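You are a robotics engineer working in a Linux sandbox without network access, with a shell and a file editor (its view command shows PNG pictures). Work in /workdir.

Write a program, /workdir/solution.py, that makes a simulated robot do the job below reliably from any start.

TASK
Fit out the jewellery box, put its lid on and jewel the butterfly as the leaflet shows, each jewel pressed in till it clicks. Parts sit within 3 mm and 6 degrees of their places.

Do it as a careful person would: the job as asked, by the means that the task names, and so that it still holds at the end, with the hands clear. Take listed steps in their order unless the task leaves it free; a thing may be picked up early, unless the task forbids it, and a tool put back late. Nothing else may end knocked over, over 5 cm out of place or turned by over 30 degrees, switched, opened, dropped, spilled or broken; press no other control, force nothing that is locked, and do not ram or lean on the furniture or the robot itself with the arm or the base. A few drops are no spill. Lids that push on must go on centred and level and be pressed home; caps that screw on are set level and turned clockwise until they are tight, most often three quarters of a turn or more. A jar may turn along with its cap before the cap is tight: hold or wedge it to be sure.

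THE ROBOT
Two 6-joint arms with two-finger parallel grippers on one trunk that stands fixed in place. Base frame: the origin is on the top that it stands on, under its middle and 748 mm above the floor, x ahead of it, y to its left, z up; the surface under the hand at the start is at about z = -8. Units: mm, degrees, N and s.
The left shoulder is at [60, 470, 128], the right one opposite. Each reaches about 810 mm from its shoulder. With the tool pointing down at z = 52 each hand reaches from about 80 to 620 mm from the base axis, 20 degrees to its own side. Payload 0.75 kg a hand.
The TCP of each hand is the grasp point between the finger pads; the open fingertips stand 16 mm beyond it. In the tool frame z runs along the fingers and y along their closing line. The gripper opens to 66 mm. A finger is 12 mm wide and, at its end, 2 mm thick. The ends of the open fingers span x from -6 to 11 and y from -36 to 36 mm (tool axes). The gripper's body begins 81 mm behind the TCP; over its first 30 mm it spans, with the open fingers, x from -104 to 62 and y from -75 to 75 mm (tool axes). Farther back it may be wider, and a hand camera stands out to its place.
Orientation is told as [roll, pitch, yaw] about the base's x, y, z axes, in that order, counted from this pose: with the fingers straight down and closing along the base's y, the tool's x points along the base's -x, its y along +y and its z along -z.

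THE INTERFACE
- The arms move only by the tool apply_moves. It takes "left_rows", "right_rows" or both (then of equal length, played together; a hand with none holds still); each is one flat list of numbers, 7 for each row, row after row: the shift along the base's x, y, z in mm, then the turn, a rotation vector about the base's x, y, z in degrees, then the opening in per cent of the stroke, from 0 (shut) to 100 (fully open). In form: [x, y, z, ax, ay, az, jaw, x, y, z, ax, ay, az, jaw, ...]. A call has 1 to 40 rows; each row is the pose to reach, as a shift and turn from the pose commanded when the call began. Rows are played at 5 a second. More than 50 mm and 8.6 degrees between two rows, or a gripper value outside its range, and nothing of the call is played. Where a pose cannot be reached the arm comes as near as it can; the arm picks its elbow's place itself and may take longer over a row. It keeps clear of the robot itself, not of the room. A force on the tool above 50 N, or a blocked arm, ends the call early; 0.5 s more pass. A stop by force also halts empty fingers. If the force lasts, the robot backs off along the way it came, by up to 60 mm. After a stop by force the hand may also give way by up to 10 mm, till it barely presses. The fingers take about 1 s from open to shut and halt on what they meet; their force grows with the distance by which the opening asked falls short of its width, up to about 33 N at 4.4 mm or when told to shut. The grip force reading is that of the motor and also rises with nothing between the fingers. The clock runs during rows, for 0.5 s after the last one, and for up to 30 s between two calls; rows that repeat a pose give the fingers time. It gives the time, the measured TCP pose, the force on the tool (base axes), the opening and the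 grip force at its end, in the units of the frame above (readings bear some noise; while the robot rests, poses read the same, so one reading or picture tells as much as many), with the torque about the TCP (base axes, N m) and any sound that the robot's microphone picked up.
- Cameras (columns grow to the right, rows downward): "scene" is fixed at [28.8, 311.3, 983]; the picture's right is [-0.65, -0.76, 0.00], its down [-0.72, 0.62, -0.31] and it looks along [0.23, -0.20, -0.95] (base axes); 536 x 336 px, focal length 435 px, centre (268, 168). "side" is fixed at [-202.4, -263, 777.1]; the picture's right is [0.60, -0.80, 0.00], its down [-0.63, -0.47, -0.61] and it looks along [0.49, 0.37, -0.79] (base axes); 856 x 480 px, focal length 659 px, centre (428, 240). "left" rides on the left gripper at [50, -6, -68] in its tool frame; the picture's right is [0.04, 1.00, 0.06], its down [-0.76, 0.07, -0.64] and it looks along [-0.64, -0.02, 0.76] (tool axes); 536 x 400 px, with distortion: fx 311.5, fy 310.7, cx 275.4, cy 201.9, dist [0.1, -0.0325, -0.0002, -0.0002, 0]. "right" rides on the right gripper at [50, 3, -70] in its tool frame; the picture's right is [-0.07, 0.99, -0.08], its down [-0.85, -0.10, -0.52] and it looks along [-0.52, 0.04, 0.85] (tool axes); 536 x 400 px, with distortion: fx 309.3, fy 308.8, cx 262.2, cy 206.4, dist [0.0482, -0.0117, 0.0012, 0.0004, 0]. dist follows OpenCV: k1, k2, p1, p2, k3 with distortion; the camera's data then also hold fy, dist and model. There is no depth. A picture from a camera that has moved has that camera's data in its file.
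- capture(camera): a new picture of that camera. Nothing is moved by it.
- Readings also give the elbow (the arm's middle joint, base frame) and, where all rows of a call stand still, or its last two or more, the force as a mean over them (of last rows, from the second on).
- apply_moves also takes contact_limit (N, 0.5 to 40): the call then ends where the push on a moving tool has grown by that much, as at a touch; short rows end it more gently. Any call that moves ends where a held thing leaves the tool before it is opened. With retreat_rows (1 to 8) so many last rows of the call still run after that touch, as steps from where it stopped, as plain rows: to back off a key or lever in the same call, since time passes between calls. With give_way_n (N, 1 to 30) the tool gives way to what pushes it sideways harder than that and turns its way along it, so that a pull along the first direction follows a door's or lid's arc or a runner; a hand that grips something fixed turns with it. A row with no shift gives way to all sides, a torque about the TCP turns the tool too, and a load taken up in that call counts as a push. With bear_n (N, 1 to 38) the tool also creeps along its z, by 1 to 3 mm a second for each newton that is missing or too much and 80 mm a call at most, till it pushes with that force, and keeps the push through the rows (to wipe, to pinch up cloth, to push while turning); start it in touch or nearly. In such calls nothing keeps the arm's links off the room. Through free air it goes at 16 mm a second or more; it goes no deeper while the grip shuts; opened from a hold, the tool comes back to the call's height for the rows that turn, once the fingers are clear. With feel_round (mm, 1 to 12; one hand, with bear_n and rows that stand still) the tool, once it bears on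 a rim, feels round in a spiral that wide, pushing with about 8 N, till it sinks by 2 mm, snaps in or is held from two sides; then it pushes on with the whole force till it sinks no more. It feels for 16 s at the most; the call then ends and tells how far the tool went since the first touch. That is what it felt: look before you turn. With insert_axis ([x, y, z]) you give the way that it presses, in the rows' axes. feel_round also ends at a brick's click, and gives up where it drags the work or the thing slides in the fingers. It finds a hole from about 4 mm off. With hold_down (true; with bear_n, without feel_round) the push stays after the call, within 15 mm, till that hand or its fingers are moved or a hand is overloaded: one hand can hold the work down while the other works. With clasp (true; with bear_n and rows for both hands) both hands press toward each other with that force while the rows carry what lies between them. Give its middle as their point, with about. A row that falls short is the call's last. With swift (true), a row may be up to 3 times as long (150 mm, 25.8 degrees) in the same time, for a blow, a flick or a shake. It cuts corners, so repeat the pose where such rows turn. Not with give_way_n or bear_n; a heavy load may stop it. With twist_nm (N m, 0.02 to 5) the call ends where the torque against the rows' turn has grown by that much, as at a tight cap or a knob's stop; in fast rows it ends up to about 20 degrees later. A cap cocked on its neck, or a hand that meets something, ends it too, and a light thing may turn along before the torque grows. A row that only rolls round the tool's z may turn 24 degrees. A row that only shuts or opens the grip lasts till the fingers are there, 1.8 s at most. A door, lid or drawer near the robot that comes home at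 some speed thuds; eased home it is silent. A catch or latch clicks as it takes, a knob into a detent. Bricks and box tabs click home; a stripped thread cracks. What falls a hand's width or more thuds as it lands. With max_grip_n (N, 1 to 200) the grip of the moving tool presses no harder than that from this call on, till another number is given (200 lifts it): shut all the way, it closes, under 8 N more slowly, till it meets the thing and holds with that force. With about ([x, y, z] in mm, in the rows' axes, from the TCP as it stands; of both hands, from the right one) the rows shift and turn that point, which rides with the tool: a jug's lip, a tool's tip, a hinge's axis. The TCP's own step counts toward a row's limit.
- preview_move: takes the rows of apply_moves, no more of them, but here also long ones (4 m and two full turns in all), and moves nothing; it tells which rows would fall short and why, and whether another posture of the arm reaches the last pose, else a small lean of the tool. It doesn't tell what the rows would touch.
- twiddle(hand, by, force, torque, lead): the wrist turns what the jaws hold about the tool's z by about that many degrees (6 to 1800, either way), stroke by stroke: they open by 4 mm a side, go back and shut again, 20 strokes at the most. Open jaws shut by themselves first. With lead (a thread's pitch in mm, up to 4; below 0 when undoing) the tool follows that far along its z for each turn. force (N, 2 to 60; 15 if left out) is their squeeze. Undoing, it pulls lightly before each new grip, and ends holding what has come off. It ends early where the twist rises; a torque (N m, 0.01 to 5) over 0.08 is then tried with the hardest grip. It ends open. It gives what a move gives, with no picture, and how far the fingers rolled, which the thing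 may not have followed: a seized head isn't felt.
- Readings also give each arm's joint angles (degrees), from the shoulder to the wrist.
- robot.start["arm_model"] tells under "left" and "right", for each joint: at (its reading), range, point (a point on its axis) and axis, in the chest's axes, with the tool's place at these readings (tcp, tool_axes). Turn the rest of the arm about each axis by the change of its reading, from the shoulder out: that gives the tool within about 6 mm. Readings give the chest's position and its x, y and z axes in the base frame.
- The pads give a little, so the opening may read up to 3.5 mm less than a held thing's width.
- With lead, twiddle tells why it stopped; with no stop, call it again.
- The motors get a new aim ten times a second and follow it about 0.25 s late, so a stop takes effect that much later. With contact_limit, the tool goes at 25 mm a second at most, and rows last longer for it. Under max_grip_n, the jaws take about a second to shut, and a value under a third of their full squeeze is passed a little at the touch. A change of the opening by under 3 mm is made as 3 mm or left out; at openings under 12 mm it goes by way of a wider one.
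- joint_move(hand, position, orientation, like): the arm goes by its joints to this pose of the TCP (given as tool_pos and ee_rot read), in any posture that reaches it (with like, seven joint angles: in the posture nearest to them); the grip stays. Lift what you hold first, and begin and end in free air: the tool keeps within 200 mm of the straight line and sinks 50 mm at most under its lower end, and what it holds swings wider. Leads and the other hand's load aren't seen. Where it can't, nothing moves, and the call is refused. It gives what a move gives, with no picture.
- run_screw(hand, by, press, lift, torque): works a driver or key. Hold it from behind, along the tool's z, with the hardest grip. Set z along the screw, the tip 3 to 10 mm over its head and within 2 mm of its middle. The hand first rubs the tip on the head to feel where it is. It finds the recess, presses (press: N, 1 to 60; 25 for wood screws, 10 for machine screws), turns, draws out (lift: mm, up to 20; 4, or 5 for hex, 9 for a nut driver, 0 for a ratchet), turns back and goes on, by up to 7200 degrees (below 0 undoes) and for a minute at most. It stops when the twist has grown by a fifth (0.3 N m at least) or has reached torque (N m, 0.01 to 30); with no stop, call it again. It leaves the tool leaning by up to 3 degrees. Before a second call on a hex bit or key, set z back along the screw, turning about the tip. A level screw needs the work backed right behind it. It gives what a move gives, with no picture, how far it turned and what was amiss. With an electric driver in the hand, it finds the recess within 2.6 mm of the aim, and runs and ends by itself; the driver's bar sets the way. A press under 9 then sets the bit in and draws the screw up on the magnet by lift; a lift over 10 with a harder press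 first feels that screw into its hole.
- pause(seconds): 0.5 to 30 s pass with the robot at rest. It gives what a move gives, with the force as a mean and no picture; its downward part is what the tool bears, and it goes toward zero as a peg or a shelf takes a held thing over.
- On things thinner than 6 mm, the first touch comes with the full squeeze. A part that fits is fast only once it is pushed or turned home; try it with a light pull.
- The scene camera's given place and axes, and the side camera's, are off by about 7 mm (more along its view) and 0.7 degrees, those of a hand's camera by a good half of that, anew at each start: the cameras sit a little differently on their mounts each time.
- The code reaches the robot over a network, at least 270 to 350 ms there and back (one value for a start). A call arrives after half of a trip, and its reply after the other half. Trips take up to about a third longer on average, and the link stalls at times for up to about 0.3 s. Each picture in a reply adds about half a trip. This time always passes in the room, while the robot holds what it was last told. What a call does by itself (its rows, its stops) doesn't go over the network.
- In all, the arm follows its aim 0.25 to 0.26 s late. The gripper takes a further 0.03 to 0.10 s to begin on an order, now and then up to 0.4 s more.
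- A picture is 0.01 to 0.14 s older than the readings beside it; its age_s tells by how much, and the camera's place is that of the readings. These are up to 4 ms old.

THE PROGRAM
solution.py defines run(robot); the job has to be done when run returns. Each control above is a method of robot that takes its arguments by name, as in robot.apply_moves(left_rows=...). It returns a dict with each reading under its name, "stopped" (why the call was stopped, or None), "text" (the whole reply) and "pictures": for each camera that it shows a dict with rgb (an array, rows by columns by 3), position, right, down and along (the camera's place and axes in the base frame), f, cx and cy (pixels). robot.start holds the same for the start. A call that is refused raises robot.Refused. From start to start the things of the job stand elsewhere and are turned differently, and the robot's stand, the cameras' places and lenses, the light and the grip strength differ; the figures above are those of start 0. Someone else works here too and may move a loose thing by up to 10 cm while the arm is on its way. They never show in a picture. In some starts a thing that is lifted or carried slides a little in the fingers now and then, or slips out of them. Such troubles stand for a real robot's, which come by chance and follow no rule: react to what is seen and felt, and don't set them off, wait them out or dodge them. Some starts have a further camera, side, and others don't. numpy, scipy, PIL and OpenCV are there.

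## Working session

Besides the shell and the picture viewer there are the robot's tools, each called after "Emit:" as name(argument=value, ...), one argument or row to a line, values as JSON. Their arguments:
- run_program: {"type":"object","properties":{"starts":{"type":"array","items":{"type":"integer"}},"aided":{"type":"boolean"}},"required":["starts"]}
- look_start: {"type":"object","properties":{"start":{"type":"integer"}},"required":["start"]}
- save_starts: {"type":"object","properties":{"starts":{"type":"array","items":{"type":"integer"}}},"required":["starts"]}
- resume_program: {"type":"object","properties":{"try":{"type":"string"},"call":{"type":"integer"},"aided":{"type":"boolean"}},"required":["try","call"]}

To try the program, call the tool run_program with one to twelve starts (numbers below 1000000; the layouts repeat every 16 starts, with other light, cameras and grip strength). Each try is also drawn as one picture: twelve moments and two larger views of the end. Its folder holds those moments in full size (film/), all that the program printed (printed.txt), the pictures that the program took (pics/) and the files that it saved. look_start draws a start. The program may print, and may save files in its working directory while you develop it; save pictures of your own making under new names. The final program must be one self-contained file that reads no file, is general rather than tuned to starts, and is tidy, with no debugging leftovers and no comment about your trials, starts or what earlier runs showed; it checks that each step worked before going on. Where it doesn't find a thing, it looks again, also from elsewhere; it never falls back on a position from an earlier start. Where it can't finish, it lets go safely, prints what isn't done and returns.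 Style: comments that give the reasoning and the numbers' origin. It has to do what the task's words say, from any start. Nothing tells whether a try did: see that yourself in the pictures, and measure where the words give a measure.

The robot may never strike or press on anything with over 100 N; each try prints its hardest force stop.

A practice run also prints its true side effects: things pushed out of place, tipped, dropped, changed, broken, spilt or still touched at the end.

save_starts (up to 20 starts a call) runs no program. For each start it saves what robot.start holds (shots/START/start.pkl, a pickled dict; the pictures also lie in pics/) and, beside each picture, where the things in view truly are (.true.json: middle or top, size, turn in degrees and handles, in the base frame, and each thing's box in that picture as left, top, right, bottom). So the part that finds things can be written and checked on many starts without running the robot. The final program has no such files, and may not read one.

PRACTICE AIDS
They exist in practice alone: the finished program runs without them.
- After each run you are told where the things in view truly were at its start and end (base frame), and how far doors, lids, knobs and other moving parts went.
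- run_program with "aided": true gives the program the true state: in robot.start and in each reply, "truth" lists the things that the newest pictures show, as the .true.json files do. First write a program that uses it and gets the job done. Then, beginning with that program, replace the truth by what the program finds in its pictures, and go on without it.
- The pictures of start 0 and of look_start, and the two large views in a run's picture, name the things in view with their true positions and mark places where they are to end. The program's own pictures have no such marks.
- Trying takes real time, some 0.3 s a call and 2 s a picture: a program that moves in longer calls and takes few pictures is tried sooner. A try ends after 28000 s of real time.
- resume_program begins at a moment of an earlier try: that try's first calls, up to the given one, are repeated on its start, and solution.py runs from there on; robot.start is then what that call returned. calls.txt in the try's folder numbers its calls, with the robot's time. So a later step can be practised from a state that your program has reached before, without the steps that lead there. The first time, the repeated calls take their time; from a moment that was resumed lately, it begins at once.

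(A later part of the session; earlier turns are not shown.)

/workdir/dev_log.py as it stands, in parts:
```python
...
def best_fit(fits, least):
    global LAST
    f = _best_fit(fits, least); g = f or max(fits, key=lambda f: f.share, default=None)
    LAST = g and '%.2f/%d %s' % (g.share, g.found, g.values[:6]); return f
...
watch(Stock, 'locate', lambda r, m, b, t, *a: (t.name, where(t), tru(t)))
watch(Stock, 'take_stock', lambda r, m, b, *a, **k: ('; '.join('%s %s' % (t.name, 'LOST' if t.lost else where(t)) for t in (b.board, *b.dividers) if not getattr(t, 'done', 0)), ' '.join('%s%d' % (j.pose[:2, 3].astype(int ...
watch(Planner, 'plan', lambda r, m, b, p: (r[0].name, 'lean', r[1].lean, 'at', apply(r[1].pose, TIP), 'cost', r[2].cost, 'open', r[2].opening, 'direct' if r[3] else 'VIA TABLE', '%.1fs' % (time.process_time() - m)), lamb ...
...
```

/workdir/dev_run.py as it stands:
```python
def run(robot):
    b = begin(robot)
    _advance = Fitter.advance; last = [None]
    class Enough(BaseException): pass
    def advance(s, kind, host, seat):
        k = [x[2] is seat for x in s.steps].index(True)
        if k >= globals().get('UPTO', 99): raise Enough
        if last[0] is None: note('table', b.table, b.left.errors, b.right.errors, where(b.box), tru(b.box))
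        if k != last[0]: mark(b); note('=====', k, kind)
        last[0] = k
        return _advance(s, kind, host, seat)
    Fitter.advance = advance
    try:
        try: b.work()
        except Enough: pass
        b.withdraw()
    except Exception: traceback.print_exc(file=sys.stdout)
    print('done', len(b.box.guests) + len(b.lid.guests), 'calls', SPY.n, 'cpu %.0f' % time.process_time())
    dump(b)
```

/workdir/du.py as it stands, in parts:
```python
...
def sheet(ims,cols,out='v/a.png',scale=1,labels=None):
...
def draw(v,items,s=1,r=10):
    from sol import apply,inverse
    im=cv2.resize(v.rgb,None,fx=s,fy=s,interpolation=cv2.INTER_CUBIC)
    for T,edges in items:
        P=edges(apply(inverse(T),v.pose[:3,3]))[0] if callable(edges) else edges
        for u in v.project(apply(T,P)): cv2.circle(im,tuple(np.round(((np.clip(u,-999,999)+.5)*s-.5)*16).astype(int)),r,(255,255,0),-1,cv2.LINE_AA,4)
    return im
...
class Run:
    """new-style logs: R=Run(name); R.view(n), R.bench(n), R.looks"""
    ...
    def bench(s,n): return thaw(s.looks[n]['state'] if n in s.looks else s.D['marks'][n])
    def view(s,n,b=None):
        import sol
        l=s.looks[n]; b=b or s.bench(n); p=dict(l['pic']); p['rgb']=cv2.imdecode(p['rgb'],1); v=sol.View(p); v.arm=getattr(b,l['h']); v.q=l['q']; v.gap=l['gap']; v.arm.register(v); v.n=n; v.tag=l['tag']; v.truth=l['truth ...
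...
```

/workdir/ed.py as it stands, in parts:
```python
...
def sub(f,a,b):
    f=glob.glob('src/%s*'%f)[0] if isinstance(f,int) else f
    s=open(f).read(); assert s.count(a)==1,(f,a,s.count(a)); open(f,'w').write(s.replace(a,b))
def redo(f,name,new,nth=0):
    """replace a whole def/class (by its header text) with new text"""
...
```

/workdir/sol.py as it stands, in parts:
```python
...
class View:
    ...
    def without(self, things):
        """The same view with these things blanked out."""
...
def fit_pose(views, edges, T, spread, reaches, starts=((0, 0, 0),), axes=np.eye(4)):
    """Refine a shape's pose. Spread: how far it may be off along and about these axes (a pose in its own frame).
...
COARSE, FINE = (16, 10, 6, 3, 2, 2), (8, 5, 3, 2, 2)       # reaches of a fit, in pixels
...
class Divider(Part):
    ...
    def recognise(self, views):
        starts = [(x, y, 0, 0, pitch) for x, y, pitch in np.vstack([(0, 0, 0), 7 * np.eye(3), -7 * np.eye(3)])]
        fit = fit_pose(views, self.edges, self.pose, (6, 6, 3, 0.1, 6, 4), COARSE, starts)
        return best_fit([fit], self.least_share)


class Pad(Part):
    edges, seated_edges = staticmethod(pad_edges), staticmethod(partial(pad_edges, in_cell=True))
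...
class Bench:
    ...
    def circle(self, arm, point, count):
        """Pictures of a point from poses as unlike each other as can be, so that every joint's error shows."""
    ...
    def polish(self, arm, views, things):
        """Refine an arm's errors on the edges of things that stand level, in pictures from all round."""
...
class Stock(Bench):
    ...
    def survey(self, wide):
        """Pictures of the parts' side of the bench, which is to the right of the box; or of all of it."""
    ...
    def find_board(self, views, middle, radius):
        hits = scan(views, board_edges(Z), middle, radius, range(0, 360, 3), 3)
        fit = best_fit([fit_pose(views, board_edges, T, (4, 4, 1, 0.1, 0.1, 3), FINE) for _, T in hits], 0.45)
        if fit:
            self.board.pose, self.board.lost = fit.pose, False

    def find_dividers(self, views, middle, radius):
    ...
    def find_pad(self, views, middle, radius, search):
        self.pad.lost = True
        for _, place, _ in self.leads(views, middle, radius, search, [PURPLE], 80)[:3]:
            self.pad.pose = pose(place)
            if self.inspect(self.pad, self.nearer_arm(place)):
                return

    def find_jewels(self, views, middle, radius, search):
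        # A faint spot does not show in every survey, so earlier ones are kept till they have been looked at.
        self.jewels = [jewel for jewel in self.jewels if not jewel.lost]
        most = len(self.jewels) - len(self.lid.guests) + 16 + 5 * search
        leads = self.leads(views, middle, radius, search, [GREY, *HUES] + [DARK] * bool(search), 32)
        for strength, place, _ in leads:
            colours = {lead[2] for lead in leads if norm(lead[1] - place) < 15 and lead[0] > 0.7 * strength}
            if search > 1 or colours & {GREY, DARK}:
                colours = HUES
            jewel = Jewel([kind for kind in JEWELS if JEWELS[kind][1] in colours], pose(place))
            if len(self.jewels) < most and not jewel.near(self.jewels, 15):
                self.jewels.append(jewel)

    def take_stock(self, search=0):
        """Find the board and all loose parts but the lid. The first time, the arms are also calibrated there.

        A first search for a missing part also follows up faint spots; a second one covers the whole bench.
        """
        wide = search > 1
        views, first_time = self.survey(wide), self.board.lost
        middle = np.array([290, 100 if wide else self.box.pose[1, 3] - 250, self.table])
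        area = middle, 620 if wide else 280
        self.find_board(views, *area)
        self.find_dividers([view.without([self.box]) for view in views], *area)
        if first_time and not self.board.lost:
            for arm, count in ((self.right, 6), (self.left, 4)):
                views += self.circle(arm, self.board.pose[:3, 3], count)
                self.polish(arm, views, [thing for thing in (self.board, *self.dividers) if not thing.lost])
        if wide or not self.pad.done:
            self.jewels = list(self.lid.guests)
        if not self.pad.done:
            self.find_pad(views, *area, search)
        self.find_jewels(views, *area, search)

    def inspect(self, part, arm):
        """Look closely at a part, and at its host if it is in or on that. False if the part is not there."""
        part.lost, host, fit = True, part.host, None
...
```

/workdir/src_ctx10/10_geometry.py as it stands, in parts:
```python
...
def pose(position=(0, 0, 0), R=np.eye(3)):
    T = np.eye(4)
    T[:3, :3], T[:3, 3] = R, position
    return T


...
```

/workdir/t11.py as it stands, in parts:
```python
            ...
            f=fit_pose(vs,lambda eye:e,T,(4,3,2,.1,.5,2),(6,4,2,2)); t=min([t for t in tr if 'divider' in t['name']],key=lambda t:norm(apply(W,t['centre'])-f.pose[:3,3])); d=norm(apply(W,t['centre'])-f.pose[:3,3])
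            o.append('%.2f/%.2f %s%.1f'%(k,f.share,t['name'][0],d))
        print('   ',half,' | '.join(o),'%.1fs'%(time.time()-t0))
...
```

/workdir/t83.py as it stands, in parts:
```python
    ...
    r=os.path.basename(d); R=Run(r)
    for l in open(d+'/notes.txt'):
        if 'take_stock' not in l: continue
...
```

```bash
cd /workdir && export OMP_NUM_THREADS=1 && cat > t84.py <<'E'
from du import *; from sol import *; import sys,glob,os
R=Run('027_start74'); b=R.bench(122); V=[R.view(n,b) for n in (120,122)]; p=b.dividers[0]
starts = [(x, y, 0, 0, pitch) for x, y, pitch in np.vstack([(0, 0, 0), 7 * np.eye(3), -7 * np.eye(3)])]
f=fit_pose(V, p.edges, p.pose, (6, 6, 3, 0.1, 6, 4), COARSE, starts); print(f.share,f.found,f.values)
g=fit_pose(V, p.edges, p.pose, (6, 6, 3, 0.1, 6, 4), FINE); print(g.share,g.found,g.values)
sheet([draw(v,[(f.pose,p.edges)],1.5,12) for v in V],2)
out=[]
for d in sorted(glob.glob('runs/02[5-9]_*')):
    r=os.path.basename(d); R=Run(r); ns=sorted(R.looks)
    for l in open(d+'/notes.txt'):
        if ' inspect ' in l and 'div' in l.split('TRUE')[0] and ' off ' not in l:
            n=int(l.split()[0]); b=R.bench(n); V=[R.view(k,b) for k in (ns[ns.index(n)-1],n)]; p=[p for p in b.dividers if p.lost][0]
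            f=fit_pose(V, p.edges, p.pose, (6, 6, 3, 0.1, 6, 4), COARSE, starts); g=fit_pose(V, p.edges, p.pose, (6, 6, 3, 0.1, 6, 4), FINE)
            out.append('%.2f/%.2f'%(f.share,g.share))
print(sorted(out)[:20])
E
python3 t84.py
```

```text
0.795 159 [-1.89  0.65  2.39  0.    0.01  0.08 -1.36 -0.63]
0.795 159 [-1.89  0.66  2.41  0.    0.01  0.08 -1.37 -0.65]
['0.80/0.80', '0.80/0.80', '0.82/0.82', '0.83/0.83', '0.84/0.84', '0.86/0.82', '0.87/0.87', '0.89/0.88', '0.91/0.90', '0.92/0.92', '0.93/0.92', '0.94/0.93', '0.94/0.94', '0.94/0.94', '0.95/0.94', '0.95/0.95', '0.95/0.95', '0.95/0.95', '0.95/0.95', '0.96/0.95']
```

View /workdir/v/a.png

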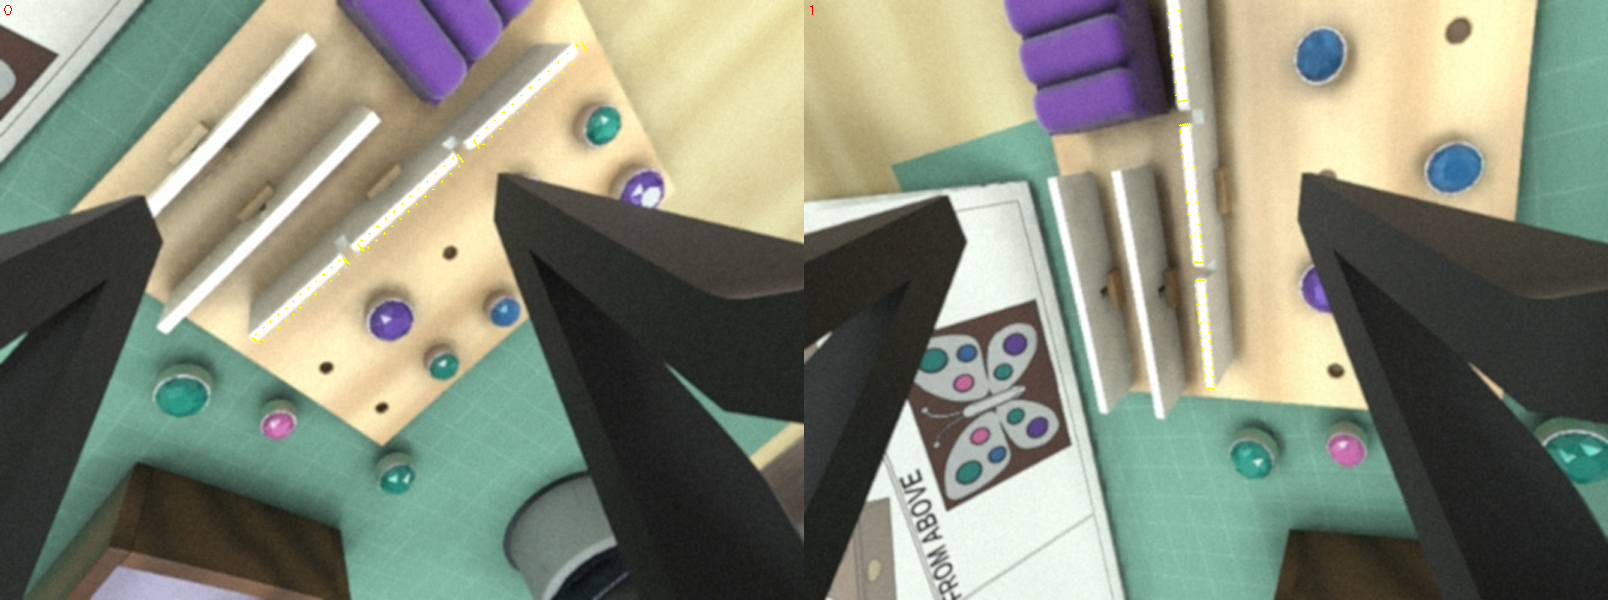

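```bash
cd /workdir && export OMP_NUM_THREADS=1 && cat > e2.py <<'E'
from ed import *
sub(45,'''        return best_fit([fit], self.least_share)


class Pad''','''        return best_fit([fit], 0.9 * self.least_share)


class Pad''')
redo(60,'take_stock','''
    def take_stock(self, search=0):
        """Find the board and all loose parts but the lid. The first time, the arms are also calibrated there.

        A first search for a missing part also follows up faint spots; a second one covers the whole bench.
        """
        wide = search > 1
        views, first_time = self.survey(wide), self.board.lost
        middle = np.array([290, 100 if wide else self.box.pose[1, 3] - 250, self.table])
        area = middle, 620 if wide else 280
        self.find_board(views, *area)
        self.find_dividers([view.without([self.box]) for view in views], *area)
        # The metal back of a jewel mirrors the table, so it takes pictures from all round to bring it out.
        if (first_time or (search and self.pad.done)) and not self.board.lost:
            for arm, count in ((self.right, 6), (self.left, 4)):
                views += self.circle(arm, self.board.pose[:3, 3], count)
                if first_time:
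                    self.polish(arm, views, [thing for thing in (self.board, *self.dividers) if not thing.lost])
        if not self.pad.done:
            self.find_pad(views, *area, search)
        if self.pad.done or not self.jewels:
            self.find_jewels(views, *area, search)
''')
sub(60,'''        # A faint spot does not show in every survey, so earlier ones are kept till they have been looked at.
        self.jewels = [jewel for jewel in self.jewels if not jewel.lost]
''','''        # A faint spot does not show in every survey, so earlier ones are kept; only the last search starts afresh.
        self.jewels = [jewel for jewel in self.jewels if jewel.done or (search < 2 and not jewel.lost)]
''')
E
python3 e2.py; awk 'length>120' src/*; python3 build.py dev_log.py dev_run.py; sed -n 1,40p src/10_geometry.py; cat build.py
```

```text
"""Fit out the jewellery box, put its lid on and jewel the butterfly.

The arms' readings are off by millimetres and degrees, and the parts have about a millimetre of play. So the program
first calibrates the hand cameras on the fingers, and the arms on pictures of box and lid from all round. Things are
found by fitting the edges of their known shapes to the pictures.

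It then goes through the leaflet's steps. In each round it looks at the part that is due and does what that needs
next: turn it upright or hand it over by way of the table, seat it, or push it home. A step is done once its part is
seen in its seat, and a jewel has also clicked. After a mishap it empties the hand and looks again.
"""

import copy
import itertools
import re
from collections import Counter, namedtuple
from functools import partial

import cv2
import numpy as np
from scipy.interpolate import CubicSpline
from scipy.linalg import block_diag
from scipy.optimize import least_squares
from scipy.spatial.transform import Rotation

# ---------------------------------------------------------------------------------------------
# Geometry. Lengths are in mm and angles in degrees; a pose is a 4 x 4 matrix.
# ---------------------------------------------------------------------------------------------

X, Y, Z = np.eye(3)


def unit(v):
    v = np.asarray(v, float)
    return v / np.maximum(np.linalg.norm(v, axis=-1, keepdims=True), 1e-9)


def norm(v):
    return np.linalg.norm(v, axis=-1)


import glob,sys
src='\n'.join(open(f).read().rstrip('\n')+'\n' for f in sorted(glob.glob('src/*.py')))
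open('sol.py','w').write(src)
extra=''.join('\n\n'+open(f).read() for f in sys.argv[1:])
open('solution.py','w').write(src+extra)
```

Emit:
run_program(
  starts=[160,161,162,164,166,167,168,169,170,171,173,174],
  aided=true,
)

```text
start 160: the program ran to its end; ended at 2279 s after 980 calls; force stops 0; side effects: none; picture: runs/028_start160/film.png
truly, at the start (base frame, mm): walnut jewellery box middle [338.0, 182.0, 17.0], turned -143.0 degrees; butterfly lid middle [277.0, 400.0, 10.0], turned 4.0 degrees; long divider middle [343.0, -77.0, 17.0], turned 97.0 degrees; short divider middle [368.0, -31.0, 17.0], turned 97.0 degrees; short divider middle [398.0, -28.0, 17.0], turned 97.0 degrees; purple ring pad middle [397.0, -137.0, 18.0], turned -96.0 degrees; large teal jewel middle [246.0, -4.0, 7.0], turned 81.0 degrees; large teal jewel middle [293.0, -40.0, 7.0], turned 119.0 degrees; small pink jewel middle [302.0, -124.0, 7.0], turned -120.0 degrees; small pink jewel middle [256.0, -87.0, 7.0], turned -37.0 degrees; small blue jewel middle [277.0, 46.0, 1.0], turned -121.0 degrees; small blue jewel middle [288.0, 1.0, 7.0], turned -81.0 degrees; large purple jewel middle [221.0, -186.0, 2.0], turned 109.0 degrees; large purple jewel middle [298.0, -82.0, 7.0], turned -164.0 degrees; small teal jewel middle [261.0, -129.0, 7.0], turned -123.0 degrees; small teal jewel middle [307.0, -166.0, 7.0], turned -96.0 degrees
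truly, at the end (base frame, mm): walnut jewellery box middle [339.0, 182.0, 17.0], turned -143.0 degrees; butterfly lid middle [340.0, 181.0, 54.0], turned -143.0 degrees; long divider middle [339.0, 181.0, 16.0], turned -143.0 degrees; short divider middle [316.0, 164.0, 16.0], turned 127.0 degrees; short divider middle [362.0, 198.0, 16.0], turned 127.0 degrees; purple ring pad middle [323.0, 205.0, 17.0], turned 38.0 degrees; large teal jewel middle [412.0, 188.0, 56.0], turned -90.0 degrees; large teal jewel middle [313.0, 114.0, 56.0], turned -127.0 degrees; small pink jewel middle [376.0, 183.0, 56.0], turned -22.0 degrees; small pink jewel middle [328.0, 147.0, 56.0], turned 76.0 degrees; small blue jewel middle [300.0, 138.0, 56.0], turned -173.0 degrees; small blue jewel middle [392.0, 208.0, 56.0], turned -178.0 degrees; large purple jewel middle [280.0, 178.0, 56.0], turned 133.0 degrees; large purple jewel middle [359.0, 239.0, 56.0], turned -36.0 degrees; small teal jewel middle [310.0, 178.0, 56.0], turned -116.0 degrees; small teal jewel middle [351.0, 210.0, 56.0], turned 93.0 degrees
the lid is no longer where it was; looking again
the left arm fell short: stopped in row 5 (left hand): the held thing left the tool; the commanded pose is now the measured one; looking again
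the left arm fell short: stopped in row 16 (left hand): the held thing left the tool; the commanded pose is now the measured one; looking again
done 15 calls 980 cpu 108

start 161: the program ran to its end; ended at 2197 s after 943 calls; force stops 0; side effects: none; picture: runs/028_start161/film.png
truly, at the start (base frame, mm): walnut jewellery box middle [312.0, 174.0, 23.0], turned 175.0 degrees; butterfly lid middle [324.0, 387.0, 16.0], turned -46.0 degrees; long divider middle [306.0, -86.0, 23.0], turned 81.0 degrees; short divider middle [356.0, -48.0, 23.0], turned 86.0 degrees; short divider middle [398.0, -56.0, 23.0], turned 86.0 degrees; purple ring pad middle [390.0, -180.0, 25.0], turned -61.0 degrees; large teal jewel middle [281.0, 41.0, 8.0], turned 176.0 degrees; large teal jewel middle [280.0, -42.0, 13.0], turned 167.0 degrees; small pink jewel middle [203.0, -126.0, 6.0], turned 52.0 degrees; small pink jewel middle [327.0, 40.0, 8.0], turned -40.0 degrees; small blue jewel middle [274.0, -126.0, 13.0], turned 117.0 degrees; small blue jewel middle [298.0, -198.0, 8.0], turned 60.0 degrees; large purple jewel middle [248.0, -192.0, 8.0], turned -43.0 degrees; large purple jewel middle [277.0, -84.0, 13.0], turned 27.0 degrees; small teal jewel middle [238.0, -39.0, 13.0], turned 108.0 degrees; small teal jewel middle [414.0, -56.0, 8.0], turned 24.0 degrees
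truly, at the end (base frame, mm): walnut jewellery box middle [312.0, 174.0, 23.0], turned 175.0 degrees; butterfly lid middle [312.0, 174.0, 60.0], turned 175.0 degrees; long divider middle [312.0, 174.0, 22.0], turned 175.0 degrees; short divider middle [283.0, 176.0, 22.0], turned -95.0 degrees; short divider middle [341.0, 172.0, 22.0], turned -95.0 degrees; purple ring pad middle [314.0, 203.0, 23.0], turned -3.0 degrees; large teal jewel middle [371.0, 131.0, 62.0], turned 65.0 degrees; large teal jewel middle [247.0, 142.0, 62.0], turned 161.0 degrees; small pink jewel middle [340.0, 151.0, 62.0], turned 23.0 degrees; small pink jewel middle [280.0, 157.0, 62.0], turned 119.0 degrees; small blue jewel middle [369.0, 159.0, 62.0], turned 111.0 degrees; small blue jewel middle [253.0, 169.0, 62.0], turned 55.0 degrees; large purple jewel middle [365.0, 203.0, 62.0], turned 121.0 degrees; large purple jewel middle [265.0, 212.0, 62.0], turned -84.0 degrees; small teal jewel middle [288.0, 192.0, 62.0], turned -122.0 degrees; small teal jewel middle [339.0, 188.0, 62.0], turned 63.0 degrees
done 15 calls 943 cpu 103

start 162: the program ran to its end; ended at 2306 s after 1045 calls; force stops 0; side effects: none; picture: runs/028_start162/film.png
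truly, at the start (base frame, mm): walnut jewellery box middle [218.0, 207.0, 23.0], turned -175.0 degrees; butterfly lid middle [275.0, 429.0, 17.0], turned 66.0 degrees; long divider middle [292.0, -86.0, 23.0], turned 92.0 degrees; short divider middle [321.0, -43.0, 23.0], turned 92.0 degrees; short divider middle [351.0, -42.0, 23.0], turned 92.0 degrees; purple ring pad middle [358.0, -176.0, 25.0], turned -74.0 degrees; large teal jewel middle [306.0, 49.0, 8.0], turned -93.0 degrees; large teal jewel middle [208.0, -174.0, 14.0], turned 151.0 degrees; small pink jewel middle [243.0, -4.0, 13.0], turned -138.0 degrees; small pink jewel middle [248.0, -130.0, 13.0], turned 55.0 degrees; small blue jewel middle [353.0, 50.0, 8.0], turned 170.0 degrees; small blue jewel middle [269.0, -213.0, 8.0], turned 46.0 degrees; large purple jewel middle [246.0, -88.0, 14.0], turned -151.0 degrees; large purple jewel middle [212.0, 42.0, 8.0], turned -27.0 degrees; small teal jewel middle [206.0, -132.0, 13.0], turned -20.0 degrees; small teal jewel middle [204.0, -90.0, 13.0], turned 64.0 degrees
truly, at the end (base frame, mm): walnut jewellery box middle [218.0, 204.0, 23.0], turned -175.0 degrees; butterfly lid middle [219.0, 204.0, 61.0], turned -175.0 degrees; long divider middle [219.0, 204.0, 22.0], turned -175.0 degrees; short divider middle [247.0, 206.0, 22.0], turned 95.0 degrees; short divider middle [189.0, 201.0, 22.0], turned 95.0 degrees; purple ring pad middle [216.0, 232.0, 24.0], turned 6.0 degrees; large teal jewel middle [284.0, 172.0, 63.0], turned -119.0 degrees; large teal jewel middle [160.0, 161.0, 63.0], turned 86.0 degrees; small pink jewel middle [251.0, 187.0, 62.0], turned 17.0 degrees; small pink jewel middle [191.0, 182.0, 62.0], turned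 -114.0 degrees; small blue jewel middle [162.0, 189.0, 62.0], turned 84.0 degrees; small blue jewel middle [278.0, 199.0, 62.0], turned -66.0 degrees; large purple jewel middle [266.0, 242.0, 63.0], turned -72.0 degrees; large purple jewel middle [166.0, 234.0, 63.0], turned -23.0 degrees; small teal jewel middle [243.0, 222.0, 62.0], turned 156.0 degrees; small teal jewel middle [192.0, 218.0, 62.0], turned 113.0 degrees
the fingers met something on their way to the jewel; looking again
the jewel is no longer where it was; looking again
done 15 calls 1045 cpu 126

start 164: the program ran to its end; ended at 2535 s after 1199 calls; force stops 0; side effects: none; picture: runs/028_start164/film.png
truly, at the start (base frame, mm): walnut jewellery box middle [271.0, 318.0, 18.0], turned 177.0 degrees; butterfly lid middle [224.0, 609.0, 12.0], turned 105.0 degrees; long divider middle [311.0, 49.0, 19.0], turned 91.0 degrees; short divider middle [340.0, 91.0, 19.0], turned 91.0 degrees; short divider middle [370.0, 92.0, 19.0], turned 91.0 degrees; purple ring pad middle [401.0, -45.0, 16.0], turned -6.0 degrees; large teal jewel middle [202.0, 181.0, 4.0], turned 103.0 degrees; large teal jewel middle [354.0, 182.0, 4.0], turned -94.0 degrees; small pink jewel middle [223.0, 48.0, 8.0], turned -60.0 degrees; small pink jewel middle [298.0, 177.0, 3.0], turned -121.0 degrees; small blue jewel middle [222.0, 90.0, 8.0], turned -28.0 degrees; small blue jewel middle [224.0, 6.0, 8.0], turned 80.0 degrees; large purple jewel middle [224.0, -36.0, 9.0], turned -120.0 degrees; large purple jewel middle [264.0, 90.0, 9.0], turned -134.0 degrees; small teal jewel middle [266.0, -36.0, 8.0], turned 27.0 degrees; small teal jewel middle [266.0, 6.0, 8.0], turned -106.0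 degrees
truly, at the end (base frame, mm): walnut jewellery box middle [271.0, 318.0, 18.0], turned 177.0 degrees; butterfly lid middle [271.0, 318.0, 56.0], turned 177.0 degrees; long divider middle [271.0, 317.0, 17.0], turned -3.0 degrees; short divider middle [242.0, 319.0, 17.0], turned 87.0 degrees; short divider middle [300.0, 316.0, 17.0], turned -93.0 degrees; purple ring pad middle [271.0, 347.0, 19.0], turned -4.0 degrees; large teal jewel middle [208.0, 283.0, 58.0], turned 26.0 degrees; large teal jewel middle [332.0, 277.0, 58.0], turned -97.0 degrees; small pink jewel middle [300.0, 296.0, 57.0], turned 133.0 degrees; small pink jewel middle [241.0, 299.0, 57.0], turned 131.0 degrees; small blue jewel middle [329.0, 305.0, 57.0], turned -16.0 degrees; small blue jewel middle [213.0, 310.0, 57.0], turned -58.0 degrees; large purple jewel middle [223.0, 354.0, 58.0], turned 26.0 degrees; large purple jewel middle [323.0, 349.0, 58.0], turned -79.0 degrees; small teal jewel middle [246.0, 335.0, 57.0], turned -126.0 degrees; small teal jewel middle [298.0, 332.0, 57.0], turned 99.0 degrees
the lid is no longer where it was; looking again
done 15 calls 1199 cpu 130

start 166: the program ran to its end; ended at 2823 s after 1208 calls; force stops 0; side effects: none; picture: runs/028_start166/film.png
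truly, at the start (base frame, mm): walnut jewellery box middle [310.0, 168.0, 20.0], turned 152.0 degrees; butterfly lid middle [287.0, 452.0, 13.0], turned -54.0 degrees; long divider middle [309.0, -76.0, 20.0], turned 87.0 degrees; short divider middle [341.0, -36.0, 20.0], turned 87.0 degrees; short divider middle [371.0, -38.0, 20.0], turned 87.0 degrees; purple ring pad middle [357.0, -193.0, 18.0], turned -41.0 degrees; large teal jewel middle [265.0, -32.0, 10.0], turned 88.0 degrees; large teal jewel middle [263.0, -74.0, 10.0], turned 115.0 degrees; small pink jewel middle [261.0, -116.0, 10.0], turned -97.0 degrees; small pink jewel middle [290.0, 55.0, 4.0], turned -116.0 degrees; small blue jewel middle [223.0, -30.0, 10.0], turned -132.0 degrees; small blue jewel middle [262.0, -184.0, 3.0], turned -79.0 degrees; large purple jewel middle [202.0, -210.0, 5.0], turned 123.0 degrees; large purple jewel middle [226.0, 12.0, 10.0], turned -141.0 degrees; small teal jewel middle [219.0, -113.0, 10.0], turned 147.0 degrees; small teal jewel middle [397.0, 52.0, 4.0], turned -180.0 degrees
truly, at the end (base frame, mm): walnut jewellery box middle [309.0, 168.0, 20.0], turned 152.0 degrees; butterfly lid middle [310.0, 168.0, 57.0], turned 152.0 degrees; long divider middle [309.0, 168.0, 19.0], turned 152.0 degrees; short divider middle [335.0, 154.0, 19.0], turned 62.0 degrees; short divider middle [284.0, 181.0, 19.0], turned 62.0 degrees; purple ring pad middle [324.0, 193.0, 20.0], turned -26.0 degrees; large teal jewel middle [237.0, 164.0, 59.0], turned -75.0 degrees; large teal jewel middle [347.0, 105.0, 59.0], turned -153.0 degrees; small pink jewel middle [327.0, 136.0, 59.0], turned -81.0 degrees; small pink jewel middle [274.0, 165.0, 59.0], turned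 140.0 degrees; small blue jewel middle [254.0, 187.0, 59.0], turned -147.0 degrees; small blue jewel middle [356.0, 132.0, 59.0], turned 18.0 degrees; large purple jewel middle [370.0, 175.0, 59.0], turned -74.0 degrees; large purple jewel middle [282.0, 222.0, 59.0], turned -64.0 degrees; small teal jewel middle [340.0, 170.0, 59.0], turned -1.0 degrees; small teal jewel middle [294.0, 194.0, 59.0], turned -179.0 degrees
the left arm fell short: out of reach; looking again
the jewel has shifted in the fingers; looking again
done 15 calls 1208 cpu 167

start 167: the program ran to its end; ended at 2480 s after 1043 calls; force stops 0; side effects: none; picture: runs/028_start167/film.png
truly, at the start (base frame, mm): walnut jewellery box middle [297.0, 223.0, 20.0], turned 91.0 degrees; butterfly lid middle [263.0, 436.0, 13.0], turned -168.0 degrees; long divider middle [274.0, -89.0, 20.0], turned 95.0 degrees; short divider middle [300.0, -45.0, 20.0], turned 95.0 degrees; short divider middle [330.0, -42.0, 20.0], turned 95.0 degrees; purple ring pad middle [352.0, -182.0, 21.0], turned 48.0 degrees; large teal jewel middle [193.0, -180.0, 10.0], turned -32.0 degrees; large teal jewel middle [228.0, -93.0, 10.0], turned -164.0 degrees; small pink jewel middle [186.0, -97.0, 10.0], turned -144.0 degrees; small pink jewel middle [309.0, 54.0, 4.0], turned -131.0 degrees; small blue jewel middle [203.0, 45.0, 4.0], turned 141.0 degrees; small blue jewel middle [231.0, -135.0, 10.0], turned -140.0 degrees; large purple jewel middle [178.0, -13.0, 10.0], turned 166.0 degrees; large purple jewel middle [163.0, 37.0, 5.0], turned -178.0 degrees; small teal jewel middle [190.0, -139.0, 10.0], turned -64.0 degrees; small teal jewel middle [235.0, -177.0, 10.0],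 turned 41.0 degrees
truly, at the end (base frame, mm): walnut jewellery box middle [297.0, 223.0, 20.0], turned 91.0 degrees; butterfly lid middle [297.0, 223.0, 57.0], turned 90.0 degrees; long divider middle [297.0, 223.0, 19.0], turned -89.0 degrees; short divider middle [297.0, 193.0, 19.0], turned -179.0 degrees; short divider middle [296.0, 251.0, 19.0], turned 1.0 degrees; purple ring pad middle [325.0, 222.0, 20.0], turned -86.0 degrees; large teal jewel middle [259.0, 160.0, 59.0], turned 134.0 degrees; large teal jewel middle [258.0, 284.0, 59.0], turned -133.0 degrees; small pink jewel middle [277.0, 252.0, 59.0], turned 38.0 degrees; small pink jewel middle [277.0, 192.0, 59.0], turned 125.0 degrees; small blue jewel middle [287.0, 165.0, 59.0], turned -146.0 degrees; small blue jewel middle [287.0, 281.0, 59.0], turned 115.0 degrees; large purple jewel middle [331.0, 273.0, 59.0], turned -43.0 degrees; large purple jewel middle [331.0, 173.0, 59.0], turned -147.0 degrees; small teal jewel middle [313.0, 249.0, 59.0], turned -28.0 degrees; small teal jewel middle [313.0, 197.0, 59.0], turned -164.0 degrees
the jewel is no longer where it was; looking again
done 15 calls 1043 cpu 183

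start 168: the program ran to its end; ended at 1964 s after 848 calls; force stops 0; side effects: none; picture: runs/028_start168/film.png
truly, at the start (base frame, mm): walnut jewellery box middle [293.0, 136.0, 16.0], turned 95.0 degrees; butterfly lid middle [279.0, 439.0, 10.0], turned -77.0 degrees; long divider middle [326.0, -104.0, 16.0], turned 96.0 degrees; short divider middle [362.0, -71.0, 16.0], turned -95.0 degrees; short divider middle [391.0, -64.0, 16.0], turned 95.0 degrees; purple ring pad middle [397.0, -164.0, 18.0], turned -9.0 degrees; large teal jewel middle [230.0, -30.0, 7.0], turned 169.0 degrees; large teal jewel middle [276.0, -67.0, 7.0], turned 133.0 degrees; small pink jewel middle [238.0, -113.0, 6.0], turned -169.0 degrees; small pink jewel middle [203.0, 16.0, 1.0], turned 82.0 degrees; small blue jewel middle [243.0, -155.0, 6.0], turned 28.0 degrees; small blue jewel middle [285.0, -151.0, 6.0], turned -47.0 degrees; large purple jewel middle [247.0, -197.0, 7.0], turned 107.0 degrees; large purple jewel middle [280.0, -109.0, 7.0], turned 62.0 degrees; small teal jewel middle [289.0, -192.0, 6.0], turned -16.0 degrees; small teal jewel middle [234.0, -71.0, 6.0], turned -156.0 degrees
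truly, at the end (base frame, mm): walnut jewellery box middle [294.0, 137.0, 16.0], turned 95.0 degrees; butterfly lid middle [295.0, 136.0, 54.0], turned 95.0 degrees; long divider middle [295.0, 137.0, 15.0], turned 95.0 degrees; short divider middle [292.0, 165.0, 15.0], turned -175.0 degrees; short divider middle [297.0, 107.0, 15.0], turned 5.0 degrees; purple ring pad middle [322.0, 138.0, 17.0], turned -85.0 degrees; large teal jewel middle [252.0, 195.0, 56.0], turned -69.0 degrees; large teal jewel middle [262.0, 71.0, 56.0], turned -72.0 degrees; small pink jewel middle [278.0, 104.0, 55.0], turned -59.0 degrees; small pink jewel middle [273.0, 164.0, 55.0], turned 146.0 degrees; small blue jewel middle [280.0, 193.0, 55.0], turned -102.0 degrees; small blue jewel middle [290.0, 77.0, 55.0], turned 18.0 degrees; large purple jewel middle [333.0, 89.0, 56.0], turned 25.0 degrees; large purple jewel middle [325.0, 189.0, 56.0], turned 38.0 degrees; small teal jewel middle [313.0, 111.0, 55.0], turned -146.0 degrees; small teal jewel middle [309.0, 163.0, 55.0], turned -91.0 degrees
done 15 calls 848 cpu 98

start 169: the program ran to its end; ended at 2011 s after 865 calls; force stops 0; side effects: none; picture: runs/028_start169/film.png
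truly, at the start (base frame, mm): walnut jewellery box middle [348.0, 143.0, 18.0], turned -179.0 degrees; butterfly lid middle [345.0, 354.0, 11.0], turned 56.0 degrees; long divider middle [332.0, -59.0, 18.0], turned 86.0 degrees; short divider middle [365.0, -19.0, 18.0], turned 86.0 degrees; short divider middle [407.0, -16.0, 18.0], turned 85.0 degrees; purple ring pad middle [374.0, -128.0, 20.0], turned 63.0 degrees; large teal jewel middle [289.0, -14.0, 9.0], turned 126.0 degrees; large teal jewel middle [286.0, -56.0, 9.0], turned 59.0 degrees; small pink jewel middle [211.0, -118.0, 1.0], turned -156.0 degrees; small pink jewel middle [284.0, -98.0, 8.0], turned 144.0 degrees; small blue jewel middle [244.0, -53.0, 8.0], turned 3.0 degrees; small blue jewel middle [343.0, -194.0, 3.0], turned -178.0 degrees; large purple jewel middle [239.0, -137.0, 9.0], turned 164.0 degrees; large purple jewel middle [250.0, 31.0, 9.0], turned -175.0 degrees; small teal jewel middle [292.0, 28.0, 8.0], turned 17.0 degrees; small teal jewel middle [247.0, -11.0, 8.0], turned -35.0 degrees
truly, at the end (base frame, mm): walnut jewellery box middle [348.0, 144.0, 18.0], turned -178.0 degrees; butterfly lid middle [349.0, 144.0, 55.0], turned -178.0 degrees; long divider middle [348.0, 144.0, 17.0], turned -178.0 degrees; short divider middle [319.0, 143.0, 17.0], turned 92.0 degrees; short divider middle [378.0, 145.0, 17.0], turned -88.0 degrees; purple ring pad middle [348.0, 173.0, 18.0], turned 3.0 degrees; large teal jewel middle [412.0, 107.0, 58.0], turned -142.0 degrees; large teal jewel middle [288.0, 104.0, 58.0], turned -119.0 degrees; small pink jewel middle [380.0, 125.0, 57.0], turned -15.0 degrees; small pink jewel middle [320.0, 123.0, 57.0], turned -139.0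 degrees; small blue jewel middle [407.0, 135.0, 57.0], turned -55.0 degrees; small blue jewel middle [291.0, 132.0, 57.0], turned -71.0 degrees; large purple jewel middle [398.0, 179.0, 58.0], turned 136.0 degrees; large purple jewel middle [298.0, 176.0, 58.0], turned -53.0 degrees; small teal jewel middle [375.0, 160.0, 57.0], turned 154.0 degrees; small teal jewel middle [323.0, 159.0, 57.0], turned -78.0 degrees
done 15 calls 865 cpu 97

start 170: the program ran to its end; ended at 2334 s after 1008 calls; force stops 0; side effects: none; picture: runs/028_start170/film.png
truly, at the start (base frame, mm): walnut jewellery box middle [213.0, 184.0, 24.0], turned -85.0 degrees; butterfly lid middle [285.0, 423.0, 18.0], turned -106.0 degrees; long divider middle [294.0, -85.0, 24.0], turned 86.0 degrees; short divider middle [326.0, -44.0, 24.0], turned 88.0 degrees; short divider middle [356.0, -45.0, 24.0], turned 88.0 degrees; purple ring pad middle [332.0, -142.0, 26.0], turned -178.0 degrees; large teal jewel middle [167.0, 32.0, 10.0], turned -16.0 degrees; large teal jewel middle [296.0, 49.0, 10.0], turned -174.0 degrees; small pink jewel middle [281.0, -215.0, 9.0], turned 145.0 degrees; small pink jewel middle [250.0, 39.0, 9.0], turned -36.0 degrees; small blue jewel middle [247.0, -125.0, 14.0], turned -124.0 degrees; small blue jewel middle [206.0, -81.0, 14.0], turned -5.0 degrees; large purple jewel middle [203.0, -165.0, 15.0], turned 110.0 degrees; large purple jewel middle [250.0, -41.0, 15.0], turned 21.0 degrees; small teal jewel middle [208.0, -39.0, 14.0], turned 71.0 degrees; small teal jewel middle [245.0, -167.0, 14.0], turned -23.0 degrees
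truly, at the end (base frame, mm): walnut jewellery box middle [213.0, 184.0, 24.0], turned -85.0 degrees; butterfly lid middle [212.0, 185.0, 62.0], turned -85.0 degrees; long divider middle [213.0, 184.0, 23.0], turned -85.0 degrees; short divider middle [215.0, 155.0, 23.0], turned 5.0 degrees; short divider middle [210.0, 213.0, 23.0], turned -175.0 degrees; purple ring pad middle [184.0, 181.0, 25.0], turned 91.0 degrees; large teal jewel middle [244.0, 250.0, 64.0], turned 48.0 degrees; large teal jewel middle [255.0, 127.0, 64.0], turned 85.0 degrees; small pink jewel middle [229.0, 217.0, 63.0], turned 116.0 degrees; small pink jewel middle [235.0, 157.0, 63.0], turned -32.0 degrees; small blue jewel middle [217.0, 244.0, 63.0], turned -55.0 degrees; small blue jewel middle [227.0, 128.0, 63.0], turned 148.0 degrees; large purple jewel middle [174.0, 232.0, 64.0], turned -16.0 degrees; large purple jewel middle [183.0, 132.0, 64.0], turned -5.0 degrees; small teal jewel middle [198.0, 158.0, 63.0], turned 31.0 degrees; small teal jewel middle [194.0, 209.0, 63.0], turned -15.0 degrees
done 15 calls 1008 cpu 123

start 171: the program ran to its end; ended at 2121 s after 926 calls; force stops 0; side effects: none; picture: runs/028_start171/film.png
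truly, at the start (base frame, mm): walnut jewellery box middle [350.0, 194.0, 23.0], turned -16.0 degrees; butterfly lid middle [277.0, 440.0, 17.0], turned 79.0 degrees; long divider middle [328.0, -57.0, 24.0], turned 88.0 degrees; short divider middle [361.0, -17.0, 24.0], turned 86.0 degrees; short divider middle [391.0, -19.0, 24.0], turned 86.0 degrees; purple ring pad middle [370.0, -126.0, 25.0], turned 166.0 degrees; large teal jewel middle [285.0, -12.0, 14.0], turned 66.0 degrees; large teal jewel middle [282.0, -54.0, 14.0], turned -82.0 degrees; small pink jewel middle [238.0, -94.0, 13.0], turned -73.0 degrees; small pink jewel middle [374.0, 73.0, 8.0], turned -131.0 degrees; small blue jewel middle [243.0, -10.0, 13.0], turned -13.0 degrees; small blue jewel middle [277.0, -138.0, 13.0], turned 98.0 degrees; large purple jewel middle [235.0, -135.0, 14.0], turned -158.0 degrees; large purple jewel middle [246.0, 32.0, 14.0], turned -60.0 degrees; small teal jewel middle [279.0, -96.0, 13.0], turned 105.0 degrees; small teal jewel middle [240.0, -52.0, 13.0], turned -87.0 degrees
truly, at the end (base frame, mm): walnut jewellery box middle [351.0, 193.0, 23.0], turned -16.0 degrees; butterfly lid middle [368.0, 204.0, 67.0], turned -17.0 degrees; long divider middle [351.0, 193.0, 22.0], turned -16.0 degrees; short divider middle [379.0, 185.0, 22.0], turned -106.0 degrees; short divider middle [323.0, 201.0, 22.0], turned -106.0 degrees; purple ring pad middle [344.0, 167.0, 24.0], turned -16.0 degrees; large teal jewel middle [439.0, 221.0, 69.0], turned 61.0 degrees; large teal jewel middle [321.0, 259.0, 69.0], turned -128.0 degrees; small pink jewel middle [346.0, 232.0, 68.0], turned -45.0 degrees; small pink jewel middle [403.0, 214.0, 68.0],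 turned 166.0 degrees; small blue jewel middle [427.0, 196.0, 68.0], turned -89.0 degrees; small blue jewel middle [316.0, 231.0, 68.0], turned -85.0 degrees; large purple jewel middle [311.0, 186.0, 69.0], turned -22.0 degrees; large purple jewel middle [406.0, 156.0, 69.0], turned 133.0 degrees; small teal jewel middle [339.0, 196.0, 68.0], turned -167.0 degrees; small teal jewel middle [388.0, 181.0, 68.0], turned 2.0 degrees
the lid is no longer where it was; looking again
done 15 calls 926 cpu 102

start 173: the program ran to its end; ended at 2080 s after 876 calls; force stops 0; side effects: none; picture: runs/028_start173/film.png
truly, at the start (base frame, mm): walnut jewellery box middle [263.0, 137.0, 21.0], turned 44.0 degrees; butterfly lid middle [284.0, 441.0, 15.0], turned -148.0 degrees; long divider middle [342.0, -87.0, 22.0], turned 93.0 degrees; short divider middle [370.0, -44.0, 22.0], turned 93.0 degrees; short divider middle [400.0, -42.0, 22.0], turned -87.0 degrees; purple ring pad middle [428.0, -206.0, 18.0], turned -51.0 degrees; large teal jewel middle [250.0, -7.0, 12.0], turned -103.0 degrees; large teal jewel middle [258.0, -175.0, 12.0], turned 58.0 degrees; small pink jewel middle [254.0, -91.0, 11.0], turned 5.0 degrees; small pink jewel middle [298.0, -131.0, 11.0], turned 100.0 degrees; small blue jewel middle [292.0, -5.0, 11.0], turned -87.0 degrees; small blue jewel middle [326.0, -208.0, 6.0], turned -53.0 degrees; large purple jewel middle [296.0, -89.0, 12.0], turned -51.0 degrees; large purple jewel middle [294.0, -47.0, 12.0], turned 5.0 degrees; small teal jewel middle [252.0, -49.0, 11.0], turned -44.0 degrees; small teal jewel middle [256.0, -133.0, 11.0], turned -161.0 degrees
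truly, at the end (base frame, mm): walnut jewellery box middle [263.0, 138.0, 21.0], turned 44.0 degrees; butterfly lid middle [263.0, 138.0, 59.0], turned 44.0 degrees; long divider middle [263.0, 138.0, 20.0], turned 44.0 degrees; short divider middle [284.0, 157.0, 20.0], turned 134.0 degrees; short divider middle [242.0, 117.0, 20.0], turned -46.0 degrees; purple ring pad middle [283.0, 119.0, 22.0], turned -137.0 degrees; large teal jewel middle [192.0, 123.0, 61.0], turned 106.0 degrees; large teal jewel middle [282.0, 208.0, 61.0], turned -18.0 degrees; small pink jewel middle [271.0, 173.0, 60.0], turned -56.0 degrees; small pink jewel middle [228.0, 132.0, 60.0], turned -51.0 degrees; small blue jewel middle [214.0, 105.0, 60.0], turned -44.0 degrees; small blue jewel middle [299.0, 185.0, 60.0], turned 110.0 degrees; large purple jewel middle [251.0, 79.0, 61.0], turned -114.0 degrees; large purple jewel middle [323.0, 148.0, 61.0], turned -131.0 degrees; small teal jewel middle [293.0, 144.0, 60.0], turned 15.0 degrees; small teal jewel middle [256.0, 109.0, 60.0], turned -102.0 degrees
done 15 calls 876 cpu 105

start 174: the program ran to its end; ended at 1868 s after 846 calls; force stops 0; side effects: none; picture: runs/028_start174/film.png
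truly, at the start (base frame, mm): walnut jewellery box middle [274.0, 239.0, 22.0], turned -85.0 degrees; butterfly lid middle [312.0, 539.0, 15.0], turned -177.0 degrees; long divider middle [289.0, -22.0, 22.0], turned 84.0 degrees; short divider middle [334.0, 8.0, 22.0], turned 86.0 degrees; short divider middle [353.0, 13.0, 22.0], turned 84.0 degrees; purple ring pad middle [348.0, -122.0, 23.0], turned -148.0 degrees; large teal jewel middle [210.0, 70.0, 12.0], turned -63.0 degrees; large teal jewel middle [243.0, -18.0, 12.0], turned -89.0 degrees; small pink jewel middle [202.0, -13.0, 12.0], turned -6.0 degrees; small pink jewel middle [263.0, 110.0, 7.0], turned -6.0 degrees; small blue jewel middle [239.0, -59.0, 12.0], turned 144.0 degrees; small blue jewel middle [291.0, -133.0, 5.0], turned -83.0 degrees; large purple jewel middle [204.0, -127.0, 7.0], turned -109.0 degrees; large purple jewel middle [248.0, 24.0, 12.0], turned -11.0 degrees; small teal jewel middle [197.0, -55.0, 12.0], turned -147.0 degrees; small teal jewel middle [206.0, 28.0, 12.0], turned 38.0 degrees
truly, at the end (base frame, mm): walnut jewellery box middle [275.0, 237.0, 22.0], turned -85.0 degrees; butterfly lid middle [276.0, 236.0, 59.0], turned -85.0 degrees; long divider middle [275.0, 237.0, 21.0], turned -85.0 degrees; short divider middle [278.0, 208.0, 21.0], turned -175.0 degrees; short divider middle [273.0, 266.0, 21.0], turned -175.0 degrees; purple ring pad middle [248.0, 233.0, 22.0], turned -85.0 degrees; large teal jewel middle [308.0, 302.0, 61.0], turned -178.0 degrees; large teal jewel middle [320.0, 178.0, 61.0], turned 156.0 degrees; small pink jewel middle [293.0, 268.0, 61.0], turned 165.0 degrees; small pink jewel middle [299.0, 208.0, 61.0], turned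 30.0 degrees; small blue jewel middle [291.0, 180.0, 61.0], turned 105.0 degrees; small blue jewel middle [281.0, 295.0, 61.0], turned -104.0 degrees; large purple jewel middle [238.0, 283.0, 61.0], turned -135.0 degrees; large purple jewel middle [247.0, 184.0, 61.0], turned -50.0 degrees; small teal jewel middle [258.0, 261.0, 61.0], turned 24.0 degrees; small teal jewel middle [263.0, 209.0, 61.0], turned 44.0 degrees
done 15 calls 846 cpu 97
```

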